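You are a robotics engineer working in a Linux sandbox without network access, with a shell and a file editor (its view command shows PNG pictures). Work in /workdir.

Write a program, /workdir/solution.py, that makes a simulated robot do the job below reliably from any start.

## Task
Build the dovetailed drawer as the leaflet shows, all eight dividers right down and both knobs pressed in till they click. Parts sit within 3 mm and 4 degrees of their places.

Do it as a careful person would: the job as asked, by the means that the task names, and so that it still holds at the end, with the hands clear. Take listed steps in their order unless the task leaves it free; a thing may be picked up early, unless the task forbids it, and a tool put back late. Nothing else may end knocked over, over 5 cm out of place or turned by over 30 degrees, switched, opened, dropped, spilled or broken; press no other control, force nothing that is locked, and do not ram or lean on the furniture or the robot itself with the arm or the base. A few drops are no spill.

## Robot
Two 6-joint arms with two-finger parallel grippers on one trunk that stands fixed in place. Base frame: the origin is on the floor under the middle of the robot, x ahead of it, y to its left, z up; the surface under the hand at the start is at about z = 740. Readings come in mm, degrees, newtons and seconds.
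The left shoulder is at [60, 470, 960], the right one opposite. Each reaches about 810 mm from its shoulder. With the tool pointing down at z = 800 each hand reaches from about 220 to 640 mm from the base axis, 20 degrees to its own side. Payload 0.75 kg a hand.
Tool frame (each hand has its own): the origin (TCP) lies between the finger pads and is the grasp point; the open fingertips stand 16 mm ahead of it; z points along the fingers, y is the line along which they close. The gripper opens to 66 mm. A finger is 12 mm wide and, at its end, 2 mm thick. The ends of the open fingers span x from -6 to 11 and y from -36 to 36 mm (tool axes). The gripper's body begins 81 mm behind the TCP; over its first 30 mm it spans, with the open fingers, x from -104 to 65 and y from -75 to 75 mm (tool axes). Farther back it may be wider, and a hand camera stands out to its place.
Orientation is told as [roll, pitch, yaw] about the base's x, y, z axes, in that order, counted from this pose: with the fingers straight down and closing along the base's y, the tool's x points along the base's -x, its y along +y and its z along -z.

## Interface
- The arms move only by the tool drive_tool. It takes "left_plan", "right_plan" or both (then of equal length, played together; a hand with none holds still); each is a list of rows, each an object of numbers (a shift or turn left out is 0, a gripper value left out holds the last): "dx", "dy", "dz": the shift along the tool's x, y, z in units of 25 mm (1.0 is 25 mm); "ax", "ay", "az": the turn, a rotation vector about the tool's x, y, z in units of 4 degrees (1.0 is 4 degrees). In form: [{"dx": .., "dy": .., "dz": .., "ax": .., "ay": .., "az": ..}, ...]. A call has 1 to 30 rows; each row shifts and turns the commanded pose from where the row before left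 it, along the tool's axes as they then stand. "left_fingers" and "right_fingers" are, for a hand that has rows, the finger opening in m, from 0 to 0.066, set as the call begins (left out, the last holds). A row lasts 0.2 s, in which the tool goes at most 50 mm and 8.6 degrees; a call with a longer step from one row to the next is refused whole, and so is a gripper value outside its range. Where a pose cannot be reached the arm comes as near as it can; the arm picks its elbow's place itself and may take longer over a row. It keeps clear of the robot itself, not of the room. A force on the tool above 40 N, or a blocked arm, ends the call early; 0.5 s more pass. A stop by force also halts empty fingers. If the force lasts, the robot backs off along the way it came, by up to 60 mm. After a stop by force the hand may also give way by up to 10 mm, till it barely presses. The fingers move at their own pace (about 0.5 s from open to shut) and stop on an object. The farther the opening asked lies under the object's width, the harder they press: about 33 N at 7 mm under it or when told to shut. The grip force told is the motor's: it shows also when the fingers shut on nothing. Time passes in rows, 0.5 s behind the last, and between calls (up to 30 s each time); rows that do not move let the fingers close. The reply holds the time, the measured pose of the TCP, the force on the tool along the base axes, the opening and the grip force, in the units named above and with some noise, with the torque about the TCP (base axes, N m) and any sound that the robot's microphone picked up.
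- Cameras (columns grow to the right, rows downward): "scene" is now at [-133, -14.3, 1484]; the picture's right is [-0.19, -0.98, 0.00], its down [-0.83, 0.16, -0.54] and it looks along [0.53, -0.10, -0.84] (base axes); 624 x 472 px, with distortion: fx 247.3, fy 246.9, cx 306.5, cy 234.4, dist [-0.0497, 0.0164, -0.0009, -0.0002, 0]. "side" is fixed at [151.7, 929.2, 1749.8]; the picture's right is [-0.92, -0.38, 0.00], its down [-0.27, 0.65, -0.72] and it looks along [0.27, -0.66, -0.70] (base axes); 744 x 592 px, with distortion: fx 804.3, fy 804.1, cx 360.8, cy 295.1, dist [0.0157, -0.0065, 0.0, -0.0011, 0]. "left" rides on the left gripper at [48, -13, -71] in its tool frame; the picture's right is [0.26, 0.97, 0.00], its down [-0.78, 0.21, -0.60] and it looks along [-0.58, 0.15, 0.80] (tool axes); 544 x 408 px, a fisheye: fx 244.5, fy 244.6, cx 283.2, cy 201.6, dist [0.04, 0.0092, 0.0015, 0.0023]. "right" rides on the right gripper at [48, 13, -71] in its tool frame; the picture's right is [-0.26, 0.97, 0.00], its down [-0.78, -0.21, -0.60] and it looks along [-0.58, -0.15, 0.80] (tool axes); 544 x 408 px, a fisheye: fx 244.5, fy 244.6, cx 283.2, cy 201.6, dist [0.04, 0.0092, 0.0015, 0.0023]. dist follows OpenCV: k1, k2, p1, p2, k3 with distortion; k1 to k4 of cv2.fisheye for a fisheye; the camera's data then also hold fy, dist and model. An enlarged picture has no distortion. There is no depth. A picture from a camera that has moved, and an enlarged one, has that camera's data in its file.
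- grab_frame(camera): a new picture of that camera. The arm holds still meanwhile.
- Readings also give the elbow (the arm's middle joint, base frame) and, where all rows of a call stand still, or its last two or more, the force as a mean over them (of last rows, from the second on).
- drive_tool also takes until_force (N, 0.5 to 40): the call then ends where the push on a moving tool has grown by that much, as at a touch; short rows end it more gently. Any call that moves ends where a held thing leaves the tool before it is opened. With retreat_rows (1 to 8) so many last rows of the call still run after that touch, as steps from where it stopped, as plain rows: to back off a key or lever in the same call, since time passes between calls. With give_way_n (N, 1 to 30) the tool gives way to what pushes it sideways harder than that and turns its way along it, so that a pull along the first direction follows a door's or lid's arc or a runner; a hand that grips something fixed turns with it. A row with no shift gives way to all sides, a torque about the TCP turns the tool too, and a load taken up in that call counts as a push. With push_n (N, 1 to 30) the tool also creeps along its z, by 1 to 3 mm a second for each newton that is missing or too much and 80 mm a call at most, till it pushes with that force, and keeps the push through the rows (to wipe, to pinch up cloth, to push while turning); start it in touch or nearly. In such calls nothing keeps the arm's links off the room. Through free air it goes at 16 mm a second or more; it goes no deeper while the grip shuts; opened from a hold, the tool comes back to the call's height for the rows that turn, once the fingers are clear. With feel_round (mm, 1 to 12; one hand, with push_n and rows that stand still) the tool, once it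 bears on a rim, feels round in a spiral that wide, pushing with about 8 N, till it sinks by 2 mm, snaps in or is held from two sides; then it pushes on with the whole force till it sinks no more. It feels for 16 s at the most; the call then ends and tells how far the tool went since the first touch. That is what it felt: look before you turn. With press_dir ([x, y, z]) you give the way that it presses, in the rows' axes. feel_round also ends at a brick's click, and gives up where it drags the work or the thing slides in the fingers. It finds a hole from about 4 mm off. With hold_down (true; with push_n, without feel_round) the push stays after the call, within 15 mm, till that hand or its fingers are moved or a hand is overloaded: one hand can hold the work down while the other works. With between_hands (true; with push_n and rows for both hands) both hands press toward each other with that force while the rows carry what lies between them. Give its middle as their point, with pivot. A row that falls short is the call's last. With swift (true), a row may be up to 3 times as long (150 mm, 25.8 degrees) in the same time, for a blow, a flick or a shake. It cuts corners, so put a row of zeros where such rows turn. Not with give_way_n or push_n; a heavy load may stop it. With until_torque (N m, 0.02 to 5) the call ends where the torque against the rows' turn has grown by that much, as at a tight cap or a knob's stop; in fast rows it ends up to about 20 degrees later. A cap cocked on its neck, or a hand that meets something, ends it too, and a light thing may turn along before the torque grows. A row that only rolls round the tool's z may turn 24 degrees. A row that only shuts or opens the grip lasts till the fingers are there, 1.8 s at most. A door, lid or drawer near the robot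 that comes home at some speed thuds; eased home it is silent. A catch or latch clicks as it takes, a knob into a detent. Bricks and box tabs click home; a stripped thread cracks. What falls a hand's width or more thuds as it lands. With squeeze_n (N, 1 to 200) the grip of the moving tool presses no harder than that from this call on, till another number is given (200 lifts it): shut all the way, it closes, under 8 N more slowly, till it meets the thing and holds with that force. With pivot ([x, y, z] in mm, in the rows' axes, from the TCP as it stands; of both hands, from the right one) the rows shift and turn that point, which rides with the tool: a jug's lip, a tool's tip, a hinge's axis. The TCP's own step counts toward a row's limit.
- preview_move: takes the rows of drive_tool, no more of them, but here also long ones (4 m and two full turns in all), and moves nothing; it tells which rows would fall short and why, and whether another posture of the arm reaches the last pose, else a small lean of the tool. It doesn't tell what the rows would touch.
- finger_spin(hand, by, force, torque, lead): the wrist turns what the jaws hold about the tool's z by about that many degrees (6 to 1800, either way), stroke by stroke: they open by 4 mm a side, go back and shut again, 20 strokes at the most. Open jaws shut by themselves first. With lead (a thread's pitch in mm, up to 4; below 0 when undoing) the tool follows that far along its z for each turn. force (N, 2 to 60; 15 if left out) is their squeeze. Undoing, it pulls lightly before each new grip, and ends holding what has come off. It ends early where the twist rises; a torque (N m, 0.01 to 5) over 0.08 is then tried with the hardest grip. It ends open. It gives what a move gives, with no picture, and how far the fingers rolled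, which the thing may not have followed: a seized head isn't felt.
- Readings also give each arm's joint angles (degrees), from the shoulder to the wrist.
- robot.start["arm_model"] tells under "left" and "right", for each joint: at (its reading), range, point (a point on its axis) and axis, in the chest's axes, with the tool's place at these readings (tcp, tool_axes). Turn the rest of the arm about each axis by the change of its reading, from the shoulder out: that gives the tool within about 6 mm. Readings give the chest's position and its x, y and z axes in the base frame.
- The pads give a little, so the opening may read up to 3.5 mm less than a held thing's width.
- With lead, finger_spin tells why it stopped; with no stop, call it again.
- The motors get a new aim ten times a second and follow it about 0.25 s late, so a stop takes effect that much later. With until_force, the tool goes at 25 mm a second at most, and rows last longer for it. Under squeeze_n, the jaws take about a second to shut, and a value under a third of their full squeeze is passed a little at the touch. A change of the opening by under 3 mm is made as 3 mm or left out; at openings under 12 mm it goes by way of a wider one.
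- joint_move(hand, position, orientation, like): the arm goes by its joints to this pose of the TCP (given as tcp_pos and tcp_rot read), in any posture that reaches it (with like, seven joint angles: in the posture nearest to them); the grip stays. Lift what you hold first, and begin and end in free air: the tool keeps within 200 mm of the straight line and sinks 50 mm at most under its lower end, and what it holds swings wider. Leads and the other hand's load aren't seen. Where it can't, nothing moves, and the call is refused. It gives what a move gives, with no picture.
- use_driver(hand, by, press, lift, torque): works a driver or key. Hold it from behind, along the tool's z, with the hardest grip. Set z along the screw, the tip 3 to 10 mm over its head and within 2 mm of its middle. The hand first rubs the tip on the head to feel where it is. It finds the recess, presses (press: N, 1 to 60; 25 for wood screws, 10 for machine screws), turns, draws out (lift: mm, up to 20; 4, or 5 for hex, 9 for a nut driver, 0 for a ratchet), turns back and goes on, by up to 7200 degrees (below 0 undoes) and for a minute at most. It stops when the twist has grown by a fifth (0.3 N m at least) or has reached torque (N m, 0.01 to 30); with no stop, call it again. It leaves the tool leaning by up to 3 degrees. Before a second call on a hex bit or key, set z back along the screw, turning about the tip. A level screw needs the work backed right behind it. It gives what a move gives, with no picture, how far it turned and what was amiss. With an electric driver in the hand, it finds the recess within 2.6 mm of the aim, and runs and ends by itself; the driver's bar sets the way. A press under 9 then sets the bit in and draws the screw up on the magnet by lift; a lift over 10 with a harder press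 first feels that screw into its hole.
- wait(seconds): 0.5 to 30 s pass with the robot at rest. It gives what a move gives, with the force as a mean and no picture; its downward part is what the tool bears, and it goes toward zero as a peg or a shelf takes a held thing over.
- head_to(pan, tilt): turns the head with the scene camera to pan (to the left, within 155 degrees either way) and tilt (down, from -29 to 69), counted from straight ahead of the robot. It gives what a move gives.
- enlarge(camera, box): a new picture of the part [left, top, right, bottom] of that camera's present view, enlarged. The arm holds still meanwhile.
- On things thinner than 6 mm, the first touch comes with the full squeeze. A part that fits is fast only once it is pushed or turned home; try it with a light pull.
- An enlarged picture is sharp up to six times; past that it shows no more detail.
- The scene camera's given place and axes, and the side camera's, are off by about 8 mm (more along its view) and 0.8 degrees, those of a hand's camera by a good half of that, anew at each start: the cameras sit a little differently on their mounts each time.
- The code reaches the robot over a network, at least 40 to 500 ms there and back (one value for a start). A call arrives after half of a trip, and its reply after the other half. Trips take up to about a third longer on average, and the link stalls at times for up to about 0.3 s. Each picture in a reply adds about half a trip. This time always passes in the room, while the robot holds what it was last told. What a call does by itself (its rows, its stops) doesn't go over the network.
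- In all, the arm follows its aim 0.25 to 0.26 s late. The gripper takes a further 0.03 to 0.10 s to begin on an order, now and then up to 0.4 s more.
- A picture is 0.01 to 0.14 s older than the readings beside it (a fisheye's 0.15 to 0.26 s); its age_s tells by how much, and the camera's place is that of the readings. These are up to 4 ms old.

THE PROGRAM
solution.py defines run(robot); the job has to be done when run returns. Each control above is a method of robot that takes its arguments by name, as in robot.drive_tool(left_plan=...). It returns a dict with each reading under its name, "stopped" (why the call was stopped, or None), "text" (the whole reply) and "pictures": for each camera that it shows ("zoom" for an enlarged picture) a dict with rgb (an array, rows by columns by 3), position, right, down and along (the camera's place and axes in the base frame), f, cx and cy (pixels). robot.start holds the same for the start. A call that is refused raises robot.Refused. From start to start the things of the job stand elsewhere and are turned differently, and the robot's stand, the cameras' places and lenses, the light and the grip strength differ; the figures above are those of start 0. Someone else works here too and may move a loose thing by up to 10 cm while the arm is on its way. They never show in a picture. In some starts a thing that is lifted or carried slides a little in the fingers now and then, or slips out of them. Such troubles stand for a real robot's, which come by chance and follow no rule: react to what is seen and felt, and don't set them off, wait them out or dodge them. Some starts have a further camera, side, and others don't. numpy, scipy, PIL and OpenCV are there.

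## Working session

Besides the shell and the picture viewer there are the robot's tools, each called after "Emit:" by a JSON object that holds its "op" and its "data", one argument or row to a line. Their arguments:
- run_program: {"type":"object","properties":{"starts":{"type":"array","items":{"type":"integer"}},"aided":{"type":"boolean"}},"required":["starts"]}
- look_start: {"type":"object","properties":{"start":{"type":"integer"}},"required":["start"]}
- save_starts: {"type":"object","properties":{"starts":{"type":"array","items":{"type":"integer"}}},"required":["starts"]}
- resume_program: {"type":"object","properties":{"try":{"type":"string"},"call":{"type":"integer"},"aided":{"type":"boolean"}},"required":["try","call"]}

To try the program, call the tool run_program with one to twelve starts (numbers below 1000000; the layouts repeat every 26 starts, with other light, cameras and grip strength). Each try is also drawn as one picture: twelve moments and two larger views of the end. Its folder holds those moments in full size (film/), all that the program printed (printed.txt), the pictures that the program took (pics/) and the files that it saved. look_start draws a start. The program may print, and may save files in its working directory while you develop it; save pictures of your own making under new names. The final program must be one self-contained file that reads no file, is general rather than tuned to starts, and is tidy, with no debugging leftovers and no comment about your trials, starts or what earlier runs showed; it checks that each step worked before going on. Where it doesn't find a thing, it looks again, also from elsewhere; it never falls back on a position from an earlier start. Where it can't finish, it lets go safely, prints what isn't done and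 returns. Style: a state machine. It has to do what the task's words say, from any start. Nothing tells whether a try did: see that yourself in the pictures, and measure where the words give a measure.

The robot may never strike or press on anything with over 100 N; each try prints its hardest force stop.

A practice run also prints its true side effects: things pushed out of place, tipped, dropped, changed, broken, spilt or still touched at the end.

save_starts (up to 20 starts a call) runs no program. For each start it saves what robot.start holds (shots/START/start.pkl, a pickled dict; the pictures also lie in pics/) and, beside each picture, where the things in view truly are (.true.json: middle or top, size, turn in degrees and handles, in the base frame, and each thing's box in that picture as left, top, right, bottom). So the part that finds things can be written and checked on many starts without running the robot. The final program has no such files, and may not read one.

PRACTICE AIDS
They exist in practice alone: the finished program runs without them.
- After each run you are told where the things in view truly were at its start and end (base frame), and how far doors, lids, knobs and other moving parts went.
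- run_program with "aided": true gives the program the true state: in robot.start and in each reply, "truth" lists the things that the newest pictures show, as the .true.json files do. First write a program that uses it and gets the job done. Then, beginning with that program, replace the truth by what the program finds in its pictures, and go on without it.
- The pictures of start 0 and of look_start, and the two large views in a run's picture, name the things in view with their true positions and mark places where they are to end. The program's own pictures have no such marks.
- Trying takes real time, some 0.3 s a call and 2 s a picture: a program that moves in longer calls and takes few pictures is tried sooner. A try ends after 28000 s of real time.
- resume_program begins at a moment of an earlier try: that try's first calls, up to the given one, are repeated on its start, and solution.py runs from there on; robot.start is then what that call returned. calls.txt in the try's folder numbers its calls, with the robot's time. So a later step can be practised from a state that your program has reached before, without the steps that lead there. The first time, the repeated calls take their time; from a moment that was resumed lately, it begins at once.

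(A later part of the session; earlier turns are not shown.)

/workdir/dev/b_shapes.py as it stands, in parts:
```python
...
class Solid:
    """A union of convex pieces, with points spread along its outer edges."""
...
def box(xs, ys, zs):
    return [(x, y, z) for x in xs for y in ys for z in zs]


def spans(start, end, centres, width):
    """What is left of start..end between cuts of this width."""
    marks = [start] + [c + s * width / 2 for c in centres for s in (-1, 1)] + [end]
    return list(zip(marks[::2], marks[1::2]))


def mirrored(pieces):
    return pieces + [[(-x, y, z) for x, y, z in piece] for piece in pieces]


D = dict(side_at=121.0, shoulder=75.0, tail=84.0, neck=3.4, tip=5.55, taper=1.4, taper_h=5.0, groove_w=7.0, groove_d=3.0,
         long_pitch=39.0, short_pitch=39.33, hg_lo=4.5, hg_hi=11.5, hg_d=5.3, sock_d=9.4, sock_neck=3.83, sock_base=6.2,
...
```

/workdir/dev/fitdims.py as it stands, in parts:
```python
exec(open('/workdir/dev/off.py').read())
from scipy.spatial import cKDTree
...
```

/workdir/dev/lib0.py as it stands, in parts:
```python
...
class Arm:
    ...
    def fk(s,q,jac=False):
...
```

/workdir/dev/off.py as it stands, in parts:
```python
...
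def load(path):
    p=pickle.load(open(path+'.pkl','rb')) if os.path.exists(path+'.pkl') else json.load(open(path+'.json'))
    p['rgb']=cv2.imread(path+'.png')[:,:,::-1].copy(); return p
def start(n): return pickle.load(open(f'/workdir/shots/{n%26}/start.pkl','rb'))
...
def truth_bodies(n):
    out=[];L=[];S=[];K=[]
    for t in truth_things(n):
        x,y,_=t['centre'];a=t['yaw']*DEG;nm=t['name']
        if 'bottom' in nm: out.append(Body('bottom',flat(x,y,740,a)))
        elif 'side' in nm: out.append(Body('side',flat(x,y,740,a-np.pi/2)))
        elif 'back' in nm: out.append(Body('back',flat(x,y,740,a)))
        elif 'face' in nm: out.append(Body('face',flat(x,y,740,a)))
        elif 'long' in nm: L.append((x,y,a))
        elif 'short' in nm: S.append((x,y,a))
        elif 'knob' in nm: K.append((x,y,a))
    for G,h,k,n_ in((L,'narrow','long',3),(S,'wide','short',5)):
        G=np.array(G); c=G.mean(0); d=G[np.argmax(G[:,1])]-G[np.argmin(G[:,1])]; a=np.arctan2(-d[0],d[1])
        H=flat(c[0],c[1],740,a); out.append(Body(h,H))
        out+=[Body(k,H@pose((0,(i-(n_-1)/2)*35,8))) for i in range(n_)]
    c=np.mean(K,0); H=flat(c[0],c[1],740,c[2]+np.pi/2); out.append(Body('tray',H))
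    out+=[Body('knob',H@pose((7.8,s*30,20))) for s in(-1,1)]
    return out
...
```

```bash
cd /workdir; cat runs/008_start0/solution.py | tail -32; cat > /tmp/t3.py <<'EOF'
exec(open('/workdir/dev/lib0.py').read())
np.set_printoptions(precision=2,suppress=True,linewidth=200,floatmode='fixed',sign=' ')
log=pickle.load(open('runs/008_start0/log.pkl','rb'))
print(type(log),len(log)); print(log[1])
EOF
python /tmp/t3.py
```

```text
        s=th*(1+t2*(k[0]+t2*(k[1]+t2*(k[2]+t2*k[3]))))/r; x,y=c[:,0]*s,c[:,1]*s
    else:
        x,y=c[:,0]/c[:,2],c[:,1]/c[:,2]
        if m=='radial':
            k=p['dist']; r2=x*x+y*y; g=1+r2*(k[0]+r2*(k[1]+r2*k[4]))
            x,y=x*g+2*k[2]*x*y+k[3]*(r2+2*x*x),y*g+k[2]*(r2+2*y*y)+2*k[3]*x*y
    return np.c_[f*x+p['cx'],fy*y+p['cy']]
def save(name,p):
    cv2.imwrite(name+'.png',p['rgb'][:,:,::-1]); pickle.dump({k:v for k,v in p.items() if k!='rgb'},open(name+'.pkl','wb'))
def run(robot):
    L,R=Arm(robot,'left'),Arm(robot,'right')
    R.jm(tool([330,-450,1000],0))
    L.jm(tool([350,20,900],-90))
    q0,_=L.ik(L.cmd,L.qread())
    print(np.degrees(q0).round(2))
    log=[]
    def go(dqs,tag):
        r=L.play([L.fk(q0+np.radians(d)) for d in dqs])
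        q=L.qread(); log.append((tag,r['t'],np.array(dqs),np.degrees(q-q0),r['left_contact_force'],r['left_ft_torque'],r['left_joint angles'],L.now()))
    amp=np.array([1,1,1,2,2,2.])
    for a in list(np.arange(0,1.01,0.1))+list(np.arange(0.9,-1.01,-0.1))+list(np.arange(-0.9,1.01,0.1)): go([amp*a],'ramp')
    for i in range(6): go([amp*1.0],'hold')
    for i in range(10): go([amp*0.0],'hold0')
    rng=np.random.default_rng(0)
    for per in (1,2):
      for A in (0.5,0.8):
        for k in range(6):
            go([amp*rng.choice([-1,1],6)*0.8]*2,'kick')
            n=12//per
            seq=[amp*0]+[amp*A*(1-i/n)*(-1)**i for i in range(n) for _ in range(per)]+[amp*0]
            go(seq,f'dither{per}_{A}')
    pickle.dump((q0,log),open('log.pkl','wb'))
<class 'tuple'> 2
[('ramp', 4.8, array([[ 0.00,  0.00,  0.00,  0.00,  0.00,  0.00]]), array([ 0.10,  0.43,  0.54, -0.05,  0.43,  0.42]), [-7.1, 9.6, 0.6], [0.2, 0.2, -0.02], [57.3, 40.9, 0.0, 59.7, 0.0, 80.8, -32.4], array([[ -0.01,   1.00,  -0.01, 347.00],
       [  1.00,   0.01,   0.02,  23.20],
       [  0.02,  -0.01,  -1.00, 893.30],
       [  0.00,   0.00,   0.00,   1.00]])), ('ramp', 5.9, array([[ 0.10,  0.10,  0.10,  0.20,  0.20,  0.20]]), array([ 0.09,  0.51,  0.44,  0.11,  0.19,  0.47]), [-0.6, 0.3, 2.3], [0.23, 0.06, 0.03], [57.3, 40.9, 0.0, 59.7, 0.1, 80.6, -32.4], array([[ -0.01,   1.00,  -0.01, 347.30],
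       [  1.00,   0.01,   0.02,  22.00],
       [  0.02,  -0.01,  -1.00, 893.00],
       [  0.00,   0.00,   0.00,   1.00]])), ('ramp', 6.8, array([[ 0.20,  0.20,  0.20,  0.40,  0.40,  0.40]]), array([ 0.09,  0.53,  0.48,  0.39,  0.06,  0.42]), [-1.3, 3.3, 1.6], [-0.14, -0.18, -0.02], [57.3, 40.9, 0.0, 59.7, 0.3, 80.5, -32.4], array([[ -0.01,   1.00,  -0.02, 346.60],
       [  1.00,   0.01,   0.01,  21.30],
       [  0.01,  -0.02,  -1.00, 892.60],
       [  0.00,   0.00,   0.00,   1.00]])), ('ramp', 7.8, array([[ 0.30,  0.30,  0.30,  0.60,  0.60,  0.60]]), array([ 0.20,  0.61,  0.40,  0.37,  0.29,  0.54]), [-1.5, 0.8, 2.2], [-0.21, -0.13, -0.03], [57.4, 40.9, 0.0, 59.8, 0.3, 80.6, -32.3], array([[ -0.01,   1.00,  -0.02, 345.50],
       [  1.00,   0.01,   0.02,  21.20],
       [  0.02,  -0.02,  -1.00, 892.30],
       [  0.00,   0.00,   0.00,   1.00]])), ('ramp', 8.9, array([[ 0.40,  0.40,  0.40,  0.80,  0.80,  0.80]]), array([ 0.26,  0.71,  0.55,  0.59,  0.65,  0.58]), [-0.9, 2.3, 2.7], [-0.15, -0.18, 0.0], [57.5, 41.1, 0.0, 59.8, 0.6, 81.1, -32.3], array([[ -0.01,   1.00,  -0.03, 343.30],
       [  1.00,   0.01,   0.02,  22.20],
       [  0.02,  -0.03,  -1.00, 890.70],
       [  0.00,   0.00,   0.00,   1.00]])), ('ramp', 10.2, array([[ 0.50,  0.50,  0.50,  1.00,  1.00,  1.00]]), array([ 0.41,  0.89,  0.71,  0.89,  1.18,  0.99]), [-5.5, 7.9, 1.0], [-0.12, -0.2, -0.03], [57.6, 41.3, 0.0, 60.0, 0.9, 81.6, -31.8], array([[ -0.01,   1.00,  -0.04, 339.80],
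       [  1.00,   0.01,   0.03,  23.30],
       [  0.03,  -0.04,  -1.00, 888.30],
       [  0.00,   0.00,   0.00,   1.00]])), ('ramp', 11.2, array([[ 0.60,  0.60,  0.60,  1.20,  1.20,  1.20]]), array([ 0.43,  0.93,  0.80,  1.12,  1.07,  1.07]), [-1.1, 3.6, 2.1], [-0.14, -0.14, -0.01], [57.6, 41.3, 0.0, 60.0, 1.1, 81.5, -31.8], array([[ -0.01,   1.00,  -0.04, 338.90],
       [  1.00,   0.02,   0.03,  22.80],
       [  0.03,  -0.04,  -1.00, 887.50],
       [  0.00,   0.00,   0.00,   1.00]])), ('ramp', 12.2, array([[ 0.70,  0.70,  0.70,  1.40,  1.40,  1.40]]), array([ 0.67,  0.91,  0.90,  1.16,  1.12,  1.21]), [-1.4, 1.8, 1.6], [-0.23, -0.16, -0.02], [57.9, 41.3, 0.0, 60.0, 1.1, 81.6, -31.6], array([[ -0.01,   1.00,  -0.04, 336.60],
       [  1.00,   0.01,   0.03,  22.10],
       [  0.03,  -0.04,  -1.00, 887.20],
       [  0.00,   0.00,   0.00,   1.00]])), ('ramp', 13.2, array([[ 0.80,  0.80,  0.80,  1.60,  1.60,  1.60]]), array([ 0.71,  1.19,  0.80,  1.33,  1.62,  1.24]), [-1.6, 3.1, 2.0], [-0.18, -0.27, -0.03], [57.9, 41.6, 0.0, 60.1, 1.3, 82.0, -31.6], array([[ -0.01,   1.00,  -0.05, 334.90],
       [  1.00,   0.01,   0.04,  23.00],
       [  0.04,  -0.05,  -1.00, 885.20],
       [  0.00,   0.00,   0.00,   1.00]])), ('ramp', 14.3, array([[ 0.90,  0.90,  0.90,  1.80,  1.80,  1.80]]), array([ 0.82,  1.28,  1.13,  1.60,  1.57,  1.71]), [0.0, -0.9, 3.4], [0.08, 0.02, 0.03], [58.0, 41.6, 0.0, 60.5, 1.6, 81.9, -31.1], array([[ -0.02,   1.00,  -0.06, 332.50],
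       [  1.00,   0.02,   0.04,  23.20],
       [  0.05,  -0.06,  -1.00, 882.80],
       [  0.00,   0.00,   0.00,   1.00]])), ('ramp', 15.3, array([[ 1.00,  1.00,  1.00,  2.00,  2.00,  2.00]]), array([ 0.90,  1.29,  1.14,  1.73,  1.74,  1.79]), [-1.1, 2.2, 2.1], [-0.2, -0.13, -0.01], [58.1, 41.6, 0.0, 60.5, 1.7, 82.1, -31.0], array([[ -0.02,   1.00,  -0.06, 331.10],
       [  1.00,   0.02,   0.05,  23.10],
       [  0.05,  -0.06,  -1.00, 882.70],
       [  0.00,   0.00,   0.00,   1.00]])), ('ramp', 16.3, array([[ 0.90,  0.90,  0.90,  1.80,  1.80,  1.80]]), array([ 0.95,  1.38,  1.14,  1.72,  1.87,  1.84]), [1.6, -2.5, 3.3], [0.23, 0.19, 0.0], [58.2, 41.7, 0.0, 60.5, 1.7, 82.2, -31.0], array([[ -0.02,   1.00,  -0.07, 330.50],
       [  1.00,   0.02,   0.05,  23.40],
       [  0.05,  -0.06,  -1.00, 881.90],
       [  0.00,   0.00,   0.00,   1.00]])), ('ramp', 17.3, array([[ 0.80,  0.80,  0.80,  1.60,  1.60,  1.60]]), array([ 0.89,  1.32,  1.27,  1.71,  1.80,  1.79]), [-10.2, 15.9, -2.0], [-0.27, -0.14, 0.04], [58.1, 41.7, 0.0, 60.5, 1.7, 82.2, -31.1], array([[ -0.02,   1.00,  -0.07, 330.80],
       [  1.00,   0.02,   0.05,  23.90],
       [  0.05,  -0.06,  -1.00, 881.80],
       [  0.00,   0.00,   0.00,   1.00]])), ('ramp', 18.3, array([[ 0.70,  0.70,  0.70,  1.40,  1.40,  1.40]]), array([ 0.83,  1.35,  1.19,  1.64,  1.57,  1.72]), [-7.3, 11.3, -0.2], [-0.06, 0.01, 0.03], [58.0, 41.7, 0.0, 60.5, 1.7, 82.0, -31.2], array([[ -0.02,   1.00,  -0.06, 332.10],
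       [  1.00,   0.02,   0.05,  23.40],
       [  0.05,  -0.06,  -1.00, 881.80],
       [  0.00,   0.00,   0.00,   1.00]])), ('ramp', 19.3, array([[ 0.60,  0.60,  0.60,  1.20,  1.20,  1.20]]), array([ 0.73,  1.35,  1.20,  1.32,  1.07,  1.15]), [-0.7, -0.3, 1.5], [0.19, 0.24, 0.04], [57.9, 41.7, 0.0, 60.4, 1.3, 81.5, -31.6], array([[ -0.01,   1.00,  -0.05, 334.70],
       [  1.00,   0.01,   0.04,  23.00],
       [  0.04,  -0.05,  -1.00, 881.70],
       [  0.00,   0.00,   0.00,   1.00]])), ('ramp', 20.3, array([[ 0.50,  0.50,  0.50,  1.00,  1.00,  1.00]]), array([ 0.65,  1.37,  1.19,  1.01,  0.99,  1.13]), [-1.2, 1.9, 1.2], [0.19, 0.21, 0.05], [57.9, 41.7, 0.0, 60.4, 1.0, 81.4, -31.7], array([[ -0.01,   1.00,  -0.05, 336.40],
       [  1.00,   0.01,   0.04,  23.70],
       [  0.04,  -0.05,  -1.00, 881.50],
       [  0.00,   0.00,   0.00,   1.00]])), ('ramp', 21.3, array([[ 0.40,  0.40,  0.40,  0.80,  0.80,  0.80]]), array([ 0.54,  1.37,  0.91,  1.03,  1.05,  1.11]), [-8.5, 13.5, -2.8], [-0.27, -0.05, 0.06], [57.7, 41.7, 0.0, 60.2, 1.0, 81.4, -31.7], array([[ -0.01,   1.00,  -0.05, 337.80],
       [  1.00,   0.01,   0.04,  23.30],
       [  0.04,  -0.05,  -1.00, 882.90],
       [  0.00,   0.00,   0.00,   1.00]])), ('ramp', 22.3, array([[ 0.30,  0.30,  0.30,  0.60,  0.60,  0.60]]), array([ 0.40,  1.40,  0.68,  0.76,  0.87,  0.70]), [-0.2, -0.3, 0.6], [0.19, 0.16, 0.02], [57.6, 41.8, 0.0, 60.0, 0.7, 81.3, -32.2], array([[ -0.01,   1.00,  -0.04, 340.50],
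       [  1.00,   0.01,   0.04,  23.10],
       [  0.04,  -0.04,  -1.00, 883.70],
       [  0.00,   0.00,   0.00,   1.00]])), ('ramp', 23.4, array([[ 0.20,  0.20,  0.20,  0.40,  0.40,  0.40]]), array([ 0.36,  1.42,  0.61,  0.50,  0.76,  0.61]), [-5.6, 4.8, -0.3], [0.11, 0.12, 0.04], [57.6, 41.7, 0.0, 60.0, 0.5, 81.1, -32.2], array([[ -0.01,   1.00,  -0.03, 341.90],
       [  1.00,   0.01,   0.04,  23.20],
       [  0.04,  -0.03,  -1.00, 883.80],
       [  0.00,   0.00,   0.00,   1.00]])), ('ramp', 24.3, array([[ 0.10,  0.10,  0.10,  0.20,  0.20,  0.20]]), array([ 0.11,  1.42,  0.60,  0.49,  0.55, -0.05]), [-2.2, 3.7, -1.2], [0.18, 0.18, 0.03], [57.3, 41.7, 0.0, 59.9, 0.5, 80.9, -32.9], array([[  0.00,   1.00,  -0.03, 344.30],
       [  1.00,  -0.00,   0.03,  23.80],
       [  0.03,  -0.03,  -1.00, 883.80],
       [  0.00,   0.00,   0.00,   1.00]])), ('ramp', 25.4, array([[ 0.00,  0.00,  0.00,  0.00,  0.00,  0.00]]), array([ 0.08,  1.36,  0.70,  0.20,  0.21, -0.13]), [-4.9, 6.3, -1.7], [0.16, 0.18, 0.03], [57.3, 41.7, 0.0, 59.9, 0.2, 80.7, -32.9], array([[  0.00,   1.00,  -0.02, 345.80],
       [  1.00,  -0.00,   0.03,  23.80],
       [  0.03,  -0.02,  -1.00, 883.80],
       [  0.00,   0.00,   0.00,   1.00]])), ('ramp', 26.3, array([[-0.10, -0.10, -0.10, -0.20, -0.20, -0.20]]), array([ 0.08,  1.40,  0.44, -0.11,  0.36, -0.09]), [-6.8, 9.9, -2.8], [0.1, 0.16, 0.02], [57.3, 41.7, 0.0, 59.8, -0.1, 80.7, -32.9], array([[  0.00,   1.00,  -0.02, 347.10],
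       [  1.00,  -0.00,   0.03,  23.90],
       [  0.03,  -0.02,  -1.00, 884.80],
       [  0.00,   0.00,   0.00,   1.00]])), ('ramp', 27.3, array([[-0.20, -0.20, -0.20, -0.40, -0.40, -0.40]]), array([ 0.03,  1.34,  0.30, -0.43,  0.11, -0.08]), [-5.6, 9.6, -2.8], [0.05, 0.12, 0.03], [57.2, 41.7, 0.0, 59.5, -0.4, 80.6, -32.9], array([[  0.00,   1.00,  -0.01, 349.20],
       [  1.00,  -0.00,   0.03,  23.40],
       [  0.03,  -0.01,  -1.00, 886.00],
       [  0.00,   0.00,   0.00,   1.00]])), ('ramp', 28.3, array([[-0.30, -0.30, -0.30, -0.60, -0.60, -0.60]]), array([-0.23,  1.40,  0.15, -0.38, -0.24, -0.35]), [-3.6, 4.0, -2.6], [0.14, 0.15, 0.0], [57.0, 41.7, 0.0, 59.5, -0.4, 80.1, -33.1], array([[  0.00,   1.00,  -0.01, 352.10],
       [  1.00,  -0.00,   0.02,  23.10],
       [  0.02,  -0.01,  -1.00, 886.20],
       [  0.00,   0.00,   0.00,   1.00]])), ('ramp', 29.3, array([[-0.40, -0.40, -0.40, -0.80, -0.80, -0.80]]), array([-0.32,  1.38, -0.21, -0.62, -0.25, -0.71]), [-1.3, 1.5, -1.4], [0.12, 0.13, 0.06], [56.9, 41.7, 0.0, 59.1, -0.7, 80.1, -33.5], array([[  0.01,   1.00,   0.00, 354.40],
       [  1.00,  -0.01,   0.02,  22.60],
       [  0.02,   0.00,  -1.00, 888.20],
       [  0.00,   0.00,   0.00,   1.00]])), ('ramp', 30.4, array([[-0.50, -0.50, -0.50, -1.00, -1.00, -1.00]]), array([-0.40,  1.37, -0.31, -0.90, -0.45, -0.74]), [-6.5, 8.7, -3.7], [-0.1, 0.01, 0.0], [56.8, 41.7, 0.0, 59.0, -0.9, 79.9, -33.5], array([[  0.01,   1.00,   0.01, 356.50],
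       [  1.00,  -0.01,   0.02,  22.60],
       [  0.02,   0.01,  -1.00, 888.80],
       [  0.00,   0.00,   0.00,   1.00]])), ('ramp', 31.5, array([[-0.60, -0.60, -0.60, -1.20, -1.20, -1.20]]), array([-0.65,  1.39, -0.38, -0.91, -0.78, -1.39]), [0.3, -1.0, -1.6], [0.12, 0.13, 0.01], [56.6, 41.7, 0.0, 59.0, -1.0, 79.6, -34.2], array([[  0.02,   1.00,   0.01, 359.20],
       [  1.00,  -0.02,   0.01,  22.70],
       [  0.01,   0.01,  -1.00, 888.90],
       [  0.00,   0.00,   0.00,   1.00]])), ('ramp', 32.5, array([[-0.70, -0.70, -0.70, -1.40, -1.40, -1.40]]), array([-0.63,  1.31, -0.41, -1.16, -0.82, -1.42]), [-4.9, 7.9, -3.5], [0.02, -0.02, 0.03], [56.6, 41.7, 0.0, 58.9, -1.1, 79.5, -34.2], array([[  0.02,   1.00,   0.02, 360.00],
       [  1.00,  -0.02,   0.01,  22.70],
       [  0.01,   0.02,  -1.00, 889.90],
       [  0.00,   0.00,   0.00,   1.00]])), ('ramp', 33.5, array([[-0.80, -0.80, -0.80, -1.60, -1.60, -1.60]]), array([-0.66,  1.33, -0.46, -1.41, -1.32, -1.40]), [-0.2, -1.2, -2.2], [0.08, 0.14, 0.02], [56.5, 41.7, 0.0, 58.9, -1.4, 79.0, -34.2], array([[  0.02,   1.00,   0.02, 362.00],
       [  1.00,  -0.02,   0.01,  21.70],
       [  0.01,   0.02,  -1.00, 890.00],
       [  0.00,   0.00,   0.00,   1.00]])), ('ramp', 34.5, array([[-0.90, -0.90, -0.90, -1.80, -1.80, -1.80]]), array([-0.79,  1.31, -0.51, -1.57, -1.74, -1.49]), [6.2, -9.9, -0.9], [0.15, 0.23, 0.08], [56.4, 41.6, 0.0, 58.8, -1.6, 78.6, -34.3], array([[  0.02,   1.00,   0.03, 364.40],
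       [  1.00,  -0.02,   0.00,  21.30],
       [  0.00,   0.03,  -1.00, 890.40],
       [  0.00,   0.00,   0.00,   1.00]])), ('ramp', 35.5, array([[-1.00, -1.00, -1.00, -2.00, -2.00, -2.00]]), array([-0.87,  1.20, -0.34, -1.78, -2.21, -1.92]), [4.7, -8.3, -2.1], [0.17, 0.22, 0.04], [56.4, 41.6, 0.0, 58.8, -1.9, 78.3, -34.7], array([[  0.02,   1.00,   0.04, 366.20],
       [  1.00,  -0.02,  -0.00,  21.30],
       [ -0.00,   0.04,  -1.00, 890.60],
       [  0.00,   0.00,   0.00,   1.00]])), ('ramp', 36.5, array([[-0.90, -0.90, -0.90, -1.80, -1.80, -1.80]]), array([-0.85,  1.24, -0.61, -1.93, -1.58, -1.89]), [-5.3, 8.4, -5.7], [-0.2, -0.15, 0.02], [56.4, 41.6, 0.0, 58.7, -2.0, 78.8, -34.7], array([[  0.02,   1.00,   0.04, 365.90],
       [  1.00,  -0.02,   0.00,  22.30],
       [  0.01,   0.04,  -1.00, 891.70],
       [  0.00,   0.00,   0.00,   1.00]])), ('ramp', 37.4, array([[-0.80, -0.80, -0.80, -1.60, -1.60, -1.60]]), array([-0.82,  1.25, -0.63, -1.82, -1.72, -1.48]), [10.0, -15.5, 1.3], [0.26, 0.07, -0.05], [56.4, 41.6, 0.0, 58.7, -1.8, 78.6, -34.4], array([[  0.02,   1.00,   0.04, 365.70],
       [  1.00,  -0.02,   0.00,  21.50],
       [  0.00,   0.04,  -1.00, 891.70],
       [  0.00,   0.00,   0.00,   1.00]])), ('ramp', 38.4, array([[-0.70, -0.70, -0.70, -1.40, -1.40, -1.40]]), array([-0.82,  1.29, -0.68, -1.63, -1.46, -1.52]), [8.7, -11.6, 1.4], [0.12, -0.03, -0.03], [56.4, 41.6, 0.0, 58.7, -1.6, 78.8, -34.4], array([[  0.02,   1.00,   0.03, 364.70],
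       [  1.00,  -0.02,   0.00,  21.70],
       [  0.00,   0.03,  -1.00, 891.50],
       [  0.00,   0.00,   0.00,   1.00]])), ('ramp', 39.4, array([[-0.60, -0.60, -0.60, -1.20, -1.20, -1.20]]), array([-0.74,  1.20, -0.56, -1.40, -1.46, -1.58]), [7.0, -10.8, -0.3], [-0.03, -0.16, -0.02], [56.5, 41.5, 0.0, 58.8, -1.4, 78.8, -34.3], array([[  0.02,   1.00,   0.03, 363.20],
       [  1.00,  -0.02,   0.00,  21.20],
       [  0.00,   0.03,  -1.00, 891.70],
       [  0.00,   0.00,   0.00,   1.00]])), ('ramp', 40.4, array([[-0.50, -0.50, -0.50, -1.00, -1.00, -1.00]]), array([-0.65,  1.17, -0.42, -1.16, -0.68, -1.05]), [-3.5, 6.7, -2.9], [-0.17, -0.19, -0.06], [56.6, 41.5, 0.0, 58.9, -1.2, 79.7, -33.8], array([[  0.01,   1.00,   0.02, 360.00],
       [  1.00,  -0.01,   0.01,  23.10],
       [  0.01,   0.02,  -1.00, 891.20],
       [  0.00,   0.00,   0.00,   1.00]])), ('ramp', 41.4, array([[-0.40, -0.40, -0.40, -0.80, -0.80, -0.80]]), array([-0.53,  1.11, -0.21, -1.02, -0.85, -0.95]), [8.5, -11.2, 1.6], [0.3, 0.11, -0.03], [56.7, 41.5, 0.0, 59.0, -1.0, 79.6, -33.8], array([[  0.01,   1.00,   0.01, 358.50],
< truncated lines 143-512 >
...0]]), array([ 0.03,  1.27,  0.20,  0.22, -0.15, -0.10]), [6.2, -9.7, 2.0], [0.12, 0.11, 0.04], [57.2, 41.6, 0.0, 59.5, 0.2, 80.2, -32.9], array([[  0.00,   1.00,  -0.02, 348.10],
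       [  1.00,  -0.00,   0.02,  21.00],
       [  0.02,  -0.02,  -1.00, 887.10],
       [  0.00,   0.00,   0.00,   1.00]])), ('kick', 140.4, array([[ 0.80,  0.80,  0.80, -1.60,  1.60, -1.60],
       [ 0.80,  0.80,  0.80, -1.60,  1.60, -1.60]]), array([ 0.78,  1.33,  0.47, -1.17,  1.52, -1.09]), [1.8, -2.1, 2.1], [-0.27, -0.06, 0.04], [58.0, 41.7, 0.0, 59.8, -1.2, 81.9, -34.0], array([[  0.04,   1.00,  -0.01, 342.50],
       [  1.00,  -0.04,   0.06,  25.80],
       [  0.06,  -0.02,  -1.00, 885.50],
       [  0.00,   0.00,   0.00,   1.00]])), ('dither2_0.5', 144.1, array([[ 0.00,  0.00,  0.00,  0.00,  0.00,  0.00],
       [ 0.50,  0.50,  0.50,  1.00,  1.00,  1.00],
       [ 0.50,  0.50,  0.50,  1.00,  1.00,  1.00],
       [-0.42, -0.42, -0.42, -0.83, -0.83, -0.83],
       [-0.42, -0.42, -0.42, -0.83, -0.83, -0.83],
       [ 0.33,  0.33,  0.33,  0.67,  0.67,  0.67],
       [ 0.33,  0.33,  0.33,  0.67,  0.67,  0.67],
       [-0.25, -0.25, -0.25, -0.50, -0.50, -0.50],
       [-0.25, -0.25, -0.25, -0.50, -0.50, -0.50],
       [ 0.17,  0.17,  0.17,  0.33,  0.33,  0.33],
       [ 0.17,  0.17,  0.17,  0.33,  0.33,  0.33],
       [-0.08, -0.08, -0.08, -0.17, -0.17, -0.17],
       [-0.08, -0.08, -0.08, -0.17, -0.17, -0.17],
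       [ 0.00,  0.00,  0.00,  0.00,  0.00,  0.00]]), array([ 0.09,  1.35,  0.13,  0.22, -0.16,  0.15]), [1.6, -2.4, 0.5], [-0.13, -0.02, 0.04], [57.3, 41.7, 0.0, 59.5, 0.2, 80.2, -32.7], array([[ -0.00,   1.00,  -0.02, 347.80],
       [  1.00,   0.00,   0.02,  20.50],
       [  0.02,  -0.02,  -1.00, 886.70],
       [  0.00,   0.00,   0.00,   1.00]])), ('kick', 145.2, array([[-0.80,  0.80, -0.80, -1.60,  1.60,  1.60],
       [-0.80,  0.80, -0.80, -1.60,  1.60,  1.60]]), array([-0.61,  1.24,  0.37, -1.31,  1.12,  1.73]), [-7.9, 12.1, -1.9], [-0.28, -0.1, -0.02], [56.6, 41.7, 0.0, 59.5, -1.3, 81.6, -31.1], array([[ -0.04,   1.00,  -0.01, 354.70],
       [  1.00,   0.04,   0.05,  31.40],
       [  0.05,  -0.01,  -1.00, 886.80],
       [  0.00,   0.00,   0.00,   1.00]])), ('dither2_0.5', 148.8, array([[ 0.00,  0.00,  0.00,  0.00,  0.00,  0.00],
       [ 0.50,  0.50,  0.50,  1.00,  1.00,  1.00],
       [ 0.50,  0.50,  0.50,  1.00,  1.00,  1.00],
       [-0.42, -0.42, -0.42, -0.83, -0.83, -0.83],
       [-0.42, -0.42, -0.42, -0.83, -0.83, -0.83],
       [ 0.33,  0.33,  0.33,  0.67,  0.67,  0.67],
       [ 0.33,  0.33,  0.33,  0.67,  0.67,  0.67],
       [-0.25, -0.25, -0.25, -0.50, -0.50, -0.50],
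       [-0.25, -0.25, -0.25, -0.50, -0.50, -0.50],
       [ 0.17,  0.17,  0.17,  0.33,  0.33,  0.33],
       [ 0.17,  0.17,  0.17,  0.33,  0.33,  0.33],
       [-0.08, -0.08, -0.08, -0.17, -0.17, -0.17],
       [-0.08, -0.08, -0.08, -0.17, -0.17, -0.17],
       [ 0.00,  0.00,  0.00,  0.00,  0.00,  0.00]]), array([ 0.08,  1.34,  0.16,  0.23,  0.19,  0.25]), [-1.8, 5.0, -0.5], [-0.2, -0.12, 0.02], [57.3, 41.7, 0.0, 59.5, 0.2, 80.5, -32.5], array([[ -0.00,   1.00,  -0.02, 347.10],
       [  1.00,   0.00,   0.02,  21.60],
       [  0.02,  -0.02,  -1.00, 886.70],
       [  0.00,   0.00,   0.00,   1.00]])), ('kick', 150.1, array([[-0.80, -0.80, -0.80,  1.60, -1.60,  1.60],
       [-0.80, -0.80, -0.80,  1.60, -1.60,  1.60]]), array([-0.66,  1.29, -0.10,  1.76, -0.96,  1.40]), [-4.2, 5.6, -3.6], [0.22, 0.08, -0.06], [56.5, 41.6, 0.0, 59.2, 1.7, 79.4, -31.4], array([[ -0.04,   1.00,  -0.03, 351.40],
       [  1.00,   0.04,  -0.01,  18.10],
       [ -0.01,  -0.03,  -1.00, 888.50],
       [  0.00,   0.00,   0.00,   1.00]])), ('dither2_0.5', 153.7, array([[ 0.00,  0.00,  0.00,  0.00,  0.00,  0.00],
       [ 0.50,  0.50,  0.50,  1.00,  1.00,  1.00],
       [ 0.50,  0.50,  0.50,  1.00,  1.00,  1.00],
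       [-0.42, -0.42, -0.42, -0.83, -0.83, -0.83],
       [-0.42, -0.42, -0.42, -0.83, -0.83, -0.83],
       [ 0.33,  0.33,  0.33,  0.67,  0.67,  0.67],
       [ 0.33,  0.33,  0.33,  0.67,  0.67,  0.67],
       [-0.25, -0.25, -0.25, -0.50, -0.50, -0.50],
       [-0.25, -0.25, -0.25, -0.50, -0.50, -0.50],
       [ 0.17,  0.17,  0.17,  0.33,  0.33,  0.33],
       [ 0.17,  0.17,  0.17,  0.33,  0.33,  0.33],
       [-0.08, -0.08, -0.08, -0.17, -0.17, -0.17],
       [-0.08, -0.08, -0.08, -0.17, -0.17, -0.17],
       [ 0.00,  0.00,  0.00,  0.00,  0.00,  0.00]]), array([ 0.11,  1.26,  0.18,  0.33, -0.28,  0.25]), [4.1, -7.1, 1.8], [-0.05, 0.02, 0.01], [57.3, 41.6, 0.0, 59.4, 0.3, 80.1, -32.6], array([[ -0.00,   1.00,  -0.02, 347.50],
       [  1.00,   0.00,   0.01,  19.90],
       [  0.01,  -0.02,  -1.00, 887.30],
       [  0.00,   0.00,   0.00,   1.00]])), ('kick', 154.8, array([[-0.80, -0.80,  0.80,  1.60, -1.60, -1.60],
       [-0.80, -0.80,  0.80,  1.60, -1.60, -1.60]]), array([-0.60,  1.26,  0.90,  1.58, -1.59, -1.22]), [8.3, -13.7, 0.3], [0.28, 0.08, 0.0], [56.6, 41.6, 0.0, 60.1, 1.5, 78.8, -34.0], array([[  0.01,   1.00,  -0.03, 350.20],
       [  1.00,  -0.01,  -0.01,  20.00],
       [ -0.01,  -0.03,  -1.00, 883.70],
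       [  0.00,   0.00,   0.00,   1.00]])), ('dither2_0.5', 158.4, array([[ 0.00,  0.00,  0.00,  0.00,  0.00,  0.00],
       [ 0.50,  0.50,  0.50,  1.00,  1.00,  1.00],
       [ 0.50,  0.50,  0.50,  1.00,  1.00,  1.00],
       [-0.42, -0.42, -0.42, -0.83, -0.83, -0.83],
       [-0.42, -0.42, -0.42, -0.83, -0.83, -0.83],
       [ 0.33,  0.33,  0.33,  0.67,  0.67,  0.67],
       [ 0.33,  0.33,  0.33,  0.67,  0.67,  0.67],
       [-0.25, -0.25, -0.25, -0.50, -0.50, -0.50],
       [-0.25, -0.25, -0.25, -0.50, -0.50, -0.50],
       [ 0.17,  0.17,  0.17,  0.33,  0.33,  0.33],
       [ 0.17,  0.17,  0.17,  0.33,  0.33,  0.33],
       [-0.08, -0.08, -0.08, -0.17, -0.17, -0.17],
       [-0.08, -0.08, -0.08, -0.17, -0.17, -0.17],
       [ 0.00,  0.00,  0.00,  0.00,  0.00,  0.00]]), array([ 0.11,  1.19,  0.26,  0.14, -0.17,  0.19]), [5.3, -7.4, 2.7], [0.2, 0.24, 0.01], [57.3, 41.6, 0.0, 59.4, 0.1, 80.3, -32.6], array([[ -0.00,   1.00,  -0.01, 347.70],
       [  1.00,   0.00,   0.02,  20.80],
       [  0.02,  -0.01,  -1.00, 887.60],
       [  0.00,   0.00,   0.00,   1.00]])), ('kick', 159.6, array([[ 0.80, -0.80,  0.80, -1.60,  1.60, -1.60],
       [ 0.80, -0.80,  0.80, -1.60,  1.60, -1.60]]), array([ 0.67,  1.23,  0.47, -0.90,  1.56, -1.25]), [7.9, -11.4, 0.1], [-0.28, -0.08, 0.03], [57.9, 41.6, 0.0, 59.7, -1.0, 82.0, -34.1], array([[  0.04,   1.00,  -0.02, 342.60],
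       [  1.00,  -0.04,   0.06,  25.90],
       [  0.06,  -0.02,  -1.00, 886.40],
       [  0.00,   0.00,   0.00,   1.00]])), ('dither2_0.8', 163.2, array([[ 0.00,  0.00,  0.00,  0.00,  0.00,  0.00],
       [ 0.80,  0.80,  0.80,  1.60,  1.60,  1.60],
       [ 0.80,  0.80,  0.80,  1.60,  1.60,  1.60],
       [-0.67, -0.67, -0.67, -1.33, -1.33, -1.33],
       [-0.67, -0.67, -0.67, -1.33, -1.33, -1.33],
       [ 0.53,  0.53,  0.53,  1.07,  1.07,  1.07],
       [ 0.53,  0.53,  0.53,  1.07,  1.07,  1.07],
       [-0.40, -0.40, -0.40, -0.80, -0.80, -0.80],
       [-0.40, -0.40, -0.40, -0.80, -0.80, -0.80],
       [ 0.27,  0.27,  0.27,  0.53,  0.53,  0.53],
       [ 0.27,  0.27,  0.27,  0.53,  0.53,  0.53],
       [-0.13, -0.13, -0.13, -0.27, -0.27, -0.27],
       [-0.13, -0.13, -0.13, -0.27, -0.27, -0.27],
       [ 0.00,  0.00,  0.00,  0.00,  0.00,  0.00]]), array([ 0.08,  1.30,  0.31,  0.22, -0.28,  0.15]), [1.6, -2.7, -0.3], [0.11, -0.03, 0.02], [57.3, 41.6, 0.0, 59.7, 0.2, 80.1, -32.7], array([[ -0.00,   1.00,  -0.02, 347.70],
       [  1.00,   0.00,   0.02,  20.80],
       [  0.02,  -0.02,  -1.00, 886.30],
       [  0.00,   0.00,   0.00,   1.00]])), ('kick', 164.4, array([[ 0.80,  0.80,  0.80, -1.60,  1.60, -1.60],
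       [ 0.80,  0.80,  0.80, -1.60,  1.60, -1.60]]), array([ 0.66,  1.28,  0.93, -1.17,  1.25, -1.50]), [0.6, -0.2, 1.9], [-0.24, -0.07, 0.03], [57.9, 41.6, 0.0, 60.2, -1.2, 81.6, -34.3], array([[  0.04,   1.00,  -0.01, 342.90],
       [  1.00,  -0.04,   0.06,  27.30],
       [  0.06,  -0.02,  -1.00, 883.70],
       [  0.00,   0.00,   0.00,   1.00]])), ('dither2_0.8', 168.0, array([[ 0.00,  0.00,  0.00,  0.00,  0.00,  0.00],
       [ 0.80,  0.80,  0.80,  1.60,  1.60,  1.60],
       [ 0.80,  0.80,  0.80,  1.60,  1.60,  1.60],
       [-0.67, -0.67, -0.67, -1.33, -1.33, -1.33],
       [-0.67, -0.67, -0.67, -1.33, -1.33, -1.33],
       [ 0.53,  0.53,  0.53,  1.07,  1.07,  1.07],
       [ 0.53,  0.53,  0.53,  1.07,  1.07,  1.07],
       [-0.40, -0.40, -0.40, -0.80, -0.80, -0.80],
       [-0.40, -0.40, -0.40, -0.80, -0.80, -0.80],
       [ 0.27,  0.27,  0.27,  0.53,  0.53,  0.53],
       [ 0.27,  0.27,  0.27,  0.53,  0.53,  0.53],
       [-0.13, -0.13, -0.13, -0.27, -0.27, -0.27],
       [-0.13, -0.13, -0.13, -0.27, -0.27, -0.27],
       [ 0.00,  0.00,  0.00,  0.00,  0.00,  0.00]]), array([-0.02,  1.28,  0.20,  0.31,  0.27, -0.16]), [0.3, 0.1, 0.7], [0.26, 0.11, -0.05], [57.2, 41.6, 0.0, 59.5, 0.3, 80.6, -33.0], array([[  0.00,   1.00,  -0.02, 347.50],
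       [  1.00,  -0.00,   0.02,  22.30],
       [  0.02,  -0.02,  -1.00, 887.10],
       [  0.00,   0.00,   0.00,   1.00]])), ('kick', 169.2, array([[ 0.80, -0.80,  0.80, -1.60,  1.60, -1.60],
       [ 0.80, -0.80,  0.80, -1.60,  1.60, -1.60]]), array([ 0.60,  1.23,  0.26, -0.98,  1.85, -1.61]), [4.0, -6.4, -0.9], [-0.28, -0.06, 0.05], [57.8, 41.6, 0.0, 59.5, -1.0, 82.3, -34.4], array([[  0.04,   1.00,  -0.02, 343.30],
       [  1.00,  -0.04,   0.06,  26.40],
       [  0.06,  -0.02,  -1.00, 887.50],
       [  0.00,   0.00,   0.00,   1.00]])), ('dither2_0.8', 172.8, array([[ 0.00,  0.00,  0.00,  0.00,  0.00,  0.00],
       [ 0.80,  0.80,  0.80,  1.60,  1.60,  1.60],
       [ 0.80,  0.80,  0.80,  1.60,  1.60,  1.60],
       [-0.67, -0.67, -0.67, -1.33, -1.33, -1.33],
       [-0.67, -0.67, -0.67, -1.33, -1.33, -1.33],
       [ 0.53,  0.53,  0.53,  1.07,  1.07,  1.07],
       [ 0.53,  0.53,  0.53,  1.07,  1.07,  1.07],
       [-0.40, -0.40, -0.40, -0.80, -0.80, -0.80],
       [-0.40, -0.40, -0.40, -0.80, -0.80, -0.80],
       [ 0.27,  0.27,  0.27,  0.53,  0.53,  0.53],
       [ 0.27,  0.27,  0.27,  0.53,  0.53,  0.53],
       [-0.13, -0.13, -0.13, -0.27, -0.27, -0.27],
       [-0.13, -0.13, -0.13, -0.27, -0.27, -0.27],
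       [ 0.00,  0.00,  0.00,  0.00,  0.00,  0.00]]), array([ 0.05,  1.36, -0.03,  0.33,  0.19, -0.10]), [1.3, -1.0, 0.0], [0.09, -0.03, -0.01], [57.3, 41.6, 0.0, 59.5, 0.3, 80.4, -32.9], array([[  0.00,   1.00,  -0.02, 347.50],
       [  1.00,  -0.00,   0.02,  20.90],
       [  0.02,  -0.02,  -1.00, 887.50],
       [  0.00,   0.00,   0.00,   1.00]])), ('kick', 174.0, array([[ 0.80,  0.80,  0.80, -1.60,  1.60,  1.60],
       [ 0.80,  0.80,  0.80, -1.60,  1.60,  1.60]]), array([ 0.73,  1.23,  0.60, -1.20,  1.30,  1.85]), [3.3, -3.4, 3.1], [-0.32, -0.06, -0.03], [57.9, 41.6, 0.0, 59.8, -1.2, 81.7, -31.0], array([[ -0.02,   1.00,  -0.01, 343.20],
       [  1.00,   0.02,   0.06,  25.90],
       [  0.06,  -0.01,  -1.00, 885.70],
       [  0.00,   0.00,   0.00,   1.00]])), ('dither2_0.8', 177.7, array([[ 0.00,  0.00,  0.00,  0.00,  0.00,  0.00],
       [ 0.80,  0.80,  0.80,  1.60,  1.60,  1.60],
       [ 0.80,  0.80,  0.80,  1.60,  1.60,  1.60],
       [-0.67, -0.67, -0.67, -1.33, -1.33, -1.33],
       [-0.67, -0.67, -0.67, -1.33, -1.33, -1.33],
       [ 0.53,  0.53,  0.53,  1.07,  1.07,  1.07],
       [ 0.53,  0.53,  0.53,  1.07,  1.07,  1.07],
       [-0.40, -0.40, -0.40, -0.80, -0.80, -0.80],
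       [-0.40, -0.40, -0.40, -0.80, -0.80, -0.80],
       [ 0.27,  0.27,  0.27,  0.53,  0.53,  0.53],
       [ 0.27,  0.27,  0.27,  0.53,  0.53,  0.53],
       [-0.13, -0.13, -0.13, -0.27, -0.27, -0.27],
       [-0.13, -0.13, -0.13, -0.27, -0.27, -0.27],
       [ 0.00,  0.00,  0.00,  0.00,  0.00,  0.00]]), array([ 0.14,  1.25, -0.03,  0.03,  0.22,  0.24]), [0.4, -0.5, 0.7], [-0.06, -0.05, 0.03], [57.4, 41.6, 0.0, 59.2, 0.0, 80.7, -32.6], array([[ -0.00,   1.00,  -0.01, 347.70],
       [  1.00,   0.00,   0.02,  21.00],
       [  0.02,  -0.01,  -1.00, 888.50],
       [  0.00,   0.00,   0.00,   1.00]])), ('kick', 178.9, array([[ 0.80, -0.80,  0.80,  1.60, -1.60, -1.60],
       [ 0.80, -0.80,  0.80,  1.60, -1.60, -1.60]]), array([ 0.87,  1.26,  0.42,  1.44, -1.09, -1.11]), [9.2, -13.3, 1.5], [0.26, 0.07, -0.02], [58.1, 41.6, 0.0, 59.7, 1.4, 79.3, -33.9], array([[  0.03,   1.00,  -0.03, 339.20],
       [  1.00,  -0.03,  -0.00,  12.60],
       [ -0.01,  -0.03,  -1.00, 886.10],
       [  0.00,   0.00,   0.00,   1.00]])), ('dither2_0.8', 182.5, array([[ 0.00,  0.00,  0.00,  0.00,  0.00,  0.00],
       [ 0.80,  0.80,  0.80,  1.60,  1.60,  1.60],
       [ 0.80,  0.80,  0.80,  1.60,  1.60,  1.60],
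       [-0.67, -0.67, -0.67, -1.33, -1.33, -1.33],
       [-0.67, -0.67, -0.67, -1.33, -1.33, -1.33],
       [ 0.53,  0.53,  0.53,  1.07,  1.07,  1.07],
       [ 0.53,  0.53,  0.53,  1.07,  1.07,  1.07],
       [-0.40, -0.40, -0.40, -0.80, -0.80, -0.80],
       [-0.40, -0.40, -0.40, -0.80, -0.80, -0.80],
       [ 0.27,  0.27,  0.27,  0.53,  0.53,  0.53],
       [ 0.27,  0.27,  0.27,  0.53,  0.53,  0.53],
       [-0.13, -0.13, -0.13, -0.27, -0.27, -0.27],
       [-0.13, -0.13, -0.13, -0.27, -0.27, -0.27],
       [ 0.00,  0.00,  0.00,  0.00,  0.00,  0.00]]), array([ 0.15,  1.20,  0.21,  0.06,  0.18,  0.25]), [-6.2, 11.1, -2.2], [-0.25, -0.04, -0.04], [57.4, 41.6, 0.0, 59.4, 0.0, 80.6, -32.6], array([[ -0.00,   1.00,  -0.02, 347.10],
       [  1.00,   0.00,   0.02,  21.60],
       [  0.02,  -0.02,  -1.00, 887.80],
       [  0.00,   0.00,   0.00,   1.00]])), ('kick', 183.7, array([[ 0.80, -0.80,  0.80,  1.60,  1.60,  1.60],
       [ 0.80, -0.80,  0.80,  1.60,  1.60,  1.60]]), array([ 0.73,  1.31,  0.38,  1.78,  1.59,  1.48]), [8.2, -12.4, -0.2], [-0.21, -0.2, -0.05], [57.9, 41.6, 0.0, 59.7, 1.7, 82.0, -31.4], array([[ -0.02,   1.00,  -0.06, 334.40],
       [  1.00,   0.02,   0.03,  20.50],
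       [  0.03,  -0.06,  -1.00, 886.20],
       [  0.00,   0.00,   0.00,   1.00]])), ('dither2_0.8', 187.3, array([[ 0.00,  0.00,  0.00,  0.00,  0.00,  0.00],
       [ 0.80,  0.80,  0.80,  1.60,  1.60,  1.60],
       [ 0.80,  0.80,  0.80,  1.60,  1.60,  1.60],
       [-0.67, -0.67, -0.67, -1.33, -1.33, -1.33],
       [-0.67, -0.67, -0.67, -1.33, -1.33, -1.33],
       [ 0.53,  0.53,  0.53,  1.07,  1.07,  1.07],
       [ 0.53,  0.53,  0.53,  1.07,  1.07,  1.07],
       [-0.40, -0.40, -0.40, -0.80, -0.80, -0.80],
       [-0.40, -0.40, -0.40, -0.80, -0.80, -0.80],
       [ 0.27,  0.27,  0.27,  0.53,  0.53,  0.53],
       [ 0.27,  0.27,  0.27,  0.53,  0.53,  0.53],
       [-0.13, -0.13, -0.13, -0.27, -0.27, -0.27],
       [-0.13, -0.13, -0.13, -0.27, -0.27, -0.27],
       [ 0.00,  0.00,  0.00,  0.00,  0.00,  0.00]]), array([ 0.03,  1.35, -0.16,  0.23,  0.50,  0.10]), [-0.8, 1.7, -0.6], [0.11, 0.02, 0.01], [57.3, 41.7, 0.0, 59.2, 0.2, 80.9, -32.7], array([[ -0.00,   1.00,  -0.02, 347.70],
       [  1.00,   0.00,   0.02,  21.60],
       [  0.02,  -0.02,  -1.00, 888.30],
       [  0.00,   0.00,   0.00,   1.00]]))]
```

```bash
cd /workdir; cp dev/b_shapes.py dev/old_b_shapes.txt; python - <<'EOF'
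s=open('/workdir/dev/b_shapes.py').read()
a=s.index('D = dict(')
s=s[:a]+'''# A board's frame lies in the middle of its underside, with x along it and y toward its grooves.
WALL, FLOOR, DIVIDER = 56.0, 11.0, 38.0
SIDE_AT, SHOULDER = 121.0, 75.0
LONG_AT, SHORT_AT = np.arange(-1, 2) * 39.0, np.arange(-2, 3) * 118 / 3
HOLE_AT, HOLE_HEIGHT, PEG = 59.0, 29.0, 11.0
SLOT_PITCH, SLOT_FLOOR = 35.0, 8.0
THICKNESS = dict(side=12.0, back=16.0, face=18.0, long=6.0, short=6.0, knob=24.0)


def bottom_solid():
    across = (-SHOULDER, SHOULDER)
    tongues = box((-118.8, 118.8), across, (6, FLOOR)) + box((-120, 120), across, (7, FLOOR - 1))
    return Solid([box((-115, 115), across, (0, 6)), tongues])


def side_solid():
    def wall(start, end, ys, foot):
        return box((start, end), ys, (foot, WALL - 5)) + box(np.clip((start, end), -73.3, 73.3), ys, [WALL])

    pieces = [box((-SHOULDER, SHOULDER), (-6, 6), (0, 5.6)), wall(-SHOULDER, SHOULDER, (-6, 0.6), 0),
              wall(-SHOULDER, SHOULDER, (-6, 3), 11.4)]
    pieces += [wall(start, end, (-6, 6), 11.4) for start, end in spans(-SHOULDER, SHOULDER, LONG_AT, 7)]
    tail = box([73.3], (-2.95, 2.95), (0, WALL - 5)) + box([84], (-5.6, 5.6), (0, WALL - 5))
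    tail += box([73.3], (-1.75, 1.75), [WALL]) + box([82.4], (-3.95, 3.95), [WALL])
    return Solid(pieces + mirrored([tail]))


def board_solid(thickness, rings=()):
    """The back or the face."""
    t, z = thickness / 2, (0, WALL)
    floor = t - 9.4
    pieces = [box((-140, 140), (-t, floor), z), box((-100, 100), (-t, t - 3), z)]
    pieces += [box(x, (-t, t), z) for x in spans(-100, 100, SHORT_AT, 7)]
    cheeks = [box([SIDE_AT + s * 3.8], [t], z) + box([SIDE_AT + s * 6.2], [floor], z) + box([end], (floor, t), z)
              for s, end in ((-1, 100), (1, 140))]
    return Solid(pieces + mirrored(cheeks), rings)


def divider_solid(half, notches, notched_on_top):
    t, c = (-3, 3), 1.45
    pieces = [box((-half, half), t, (c, 18.5)) + box((c - half, half - c), t, [0])]
    pieces += [box((a, b), t, (18.5, DIVIDER - c)) + box((a + c, b - c), t, [DIVIDER])
               for a, b in spans(-half, half, notches, 6.9)]
    return Solid(pieces if notched_on_top else [[(x, y, DIVIDER - z) for x, y, z in p] for p in pieces])


def slots(count):
    return (np.arange(count) - (count - 1) / 2) * SLOT_PITCH


def holder_solid(half, count):
    edge = slots(count)[-1] + 16
    ribs = [box((-half, half), y, (0, 18)) for y in spans(-edge, edge, slots(count), 7)]
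    return Solid([box((-half, half), (-edge, edge), (0, SLOT_FLOOR))] + ribs)


def knob_solid():
    """Along x, the peg ahead; the origin is where the peg leaves the flange."""
    profile = [[(PEG, 3.4), (PEG - 1.6, 5), (0, 5)], [(0, 12), (-3, 12), (-7, 7)], [(-7, 7), (-11, 7)],
               [(-11, 7), (-16, 12), (-22, 12), (-26, 8)]]
    angles = np.arange(24) * np.pi / 12
    return Solid([[(x, r * np.cos(a), r * np.sin(a)) for x, r in part for a in angles] for part in profile])


def tray_solid():
    rails = [box((-24, 24), (y - 2, y + 2), (8, 13)) for y in (-43, -17, 17, 43)]
    return Solid([box((-28, 28), (-60, 60), (0, 8))] + rails)


SOLIDS = dict(
    bottom=bottom_solid(), side=side_solid(), back=board_solid(THICKNESS["back"]),
    face=board_solid(THICKNESS["face"], [(np.array([x, -9, HOLE_HEIGHT]), -EY, 5.0) for x in (-HOLE_AT, HOLE_AT)]),
    long=divider_solid(117.6, SHORT_AT, True), short=divider_solid(77.7, LONG_AT, False), knob=knob_solid(),
    long_holder=holder_solid(100, 3), short_holder=holder_solid(65, 5), tray=tray_solid())


class Body:
    """A solid at a place."""

    def __init__(self, kind, T, solid=None):
        self.kind, self.T, self.solid = kind, T, solid or SOLIDS[kind]
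'''
open('/workdir/dev/b_shapes.py','w').write(s)
s=open('/workdir/dev/off.py').read().replace("'narrow'","'long_holder'").replace("'wide'","'short_holder'");open('/workdir/dev/off.py','w').write(s)
EOF
cat > /tmp/t3.py <<'EOF'
exec(open('/workdir/dev/lib0.py').read())
np.set_printoptions(precision=2,suppress=True,linewidth=200,floatmode='fixed',sign=' ')
q0,log=pickle.load(open('runs/008_start0/log.pkl','rb'))
class Rb: start=pickle.load(open('shots/0/start.pkl','rb'))
A=Arm(Rb,'left')
E=[];Tq=[]
for tag,t,dqs,dq,F,M,ja,T in log:
    _,J=A.fk(q0+np.radians(dq),True); J=J.copy(); J[:3]/=1000
    E.append(dq-dqs[-1]); Tq.append(J.T@np.r_[F,M])
E=np.array(E);Tq=np.array(Tq)
for j in range(6):
    a,b=np.polyfit(np.radians(E[:,j]),Tq[:,j],1); print(j,'kp %.0f  zero at %.2f deg  corr %.2f  err sd %.2f  tau sd %.2f'%(a,np.degrees(-b/a),np.corrcoef(E[:,j],Tq[:,j])[0,1],E[:,j].std(),Tq[:,j].std()))
EOF
python /tmp/t3.py
```

```text
0 kp 52  zero at 0.03 deg  corr 0.34  err sd 0.12  tau sd 0.31
1 kp 48  zero at 1.09 deg  corr 0.32  err sd 0.60  tau sd 1.56
2 kp 281  zero at 0.19 deg  corr 0.53  err sd 0.28  tau sd 2.59
3 kp 11  zero at 0.03 deg  corr 0.29  err sd 0.22  tau sd 0.15
4 kp 126  zero at -0.01 deg  corr 0.38  err sd 0.29  tau sd 1.65
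5 kp 4  zero at 0.00 deg  corr 0.46  err sd 0.21  tau sd 0.03
```

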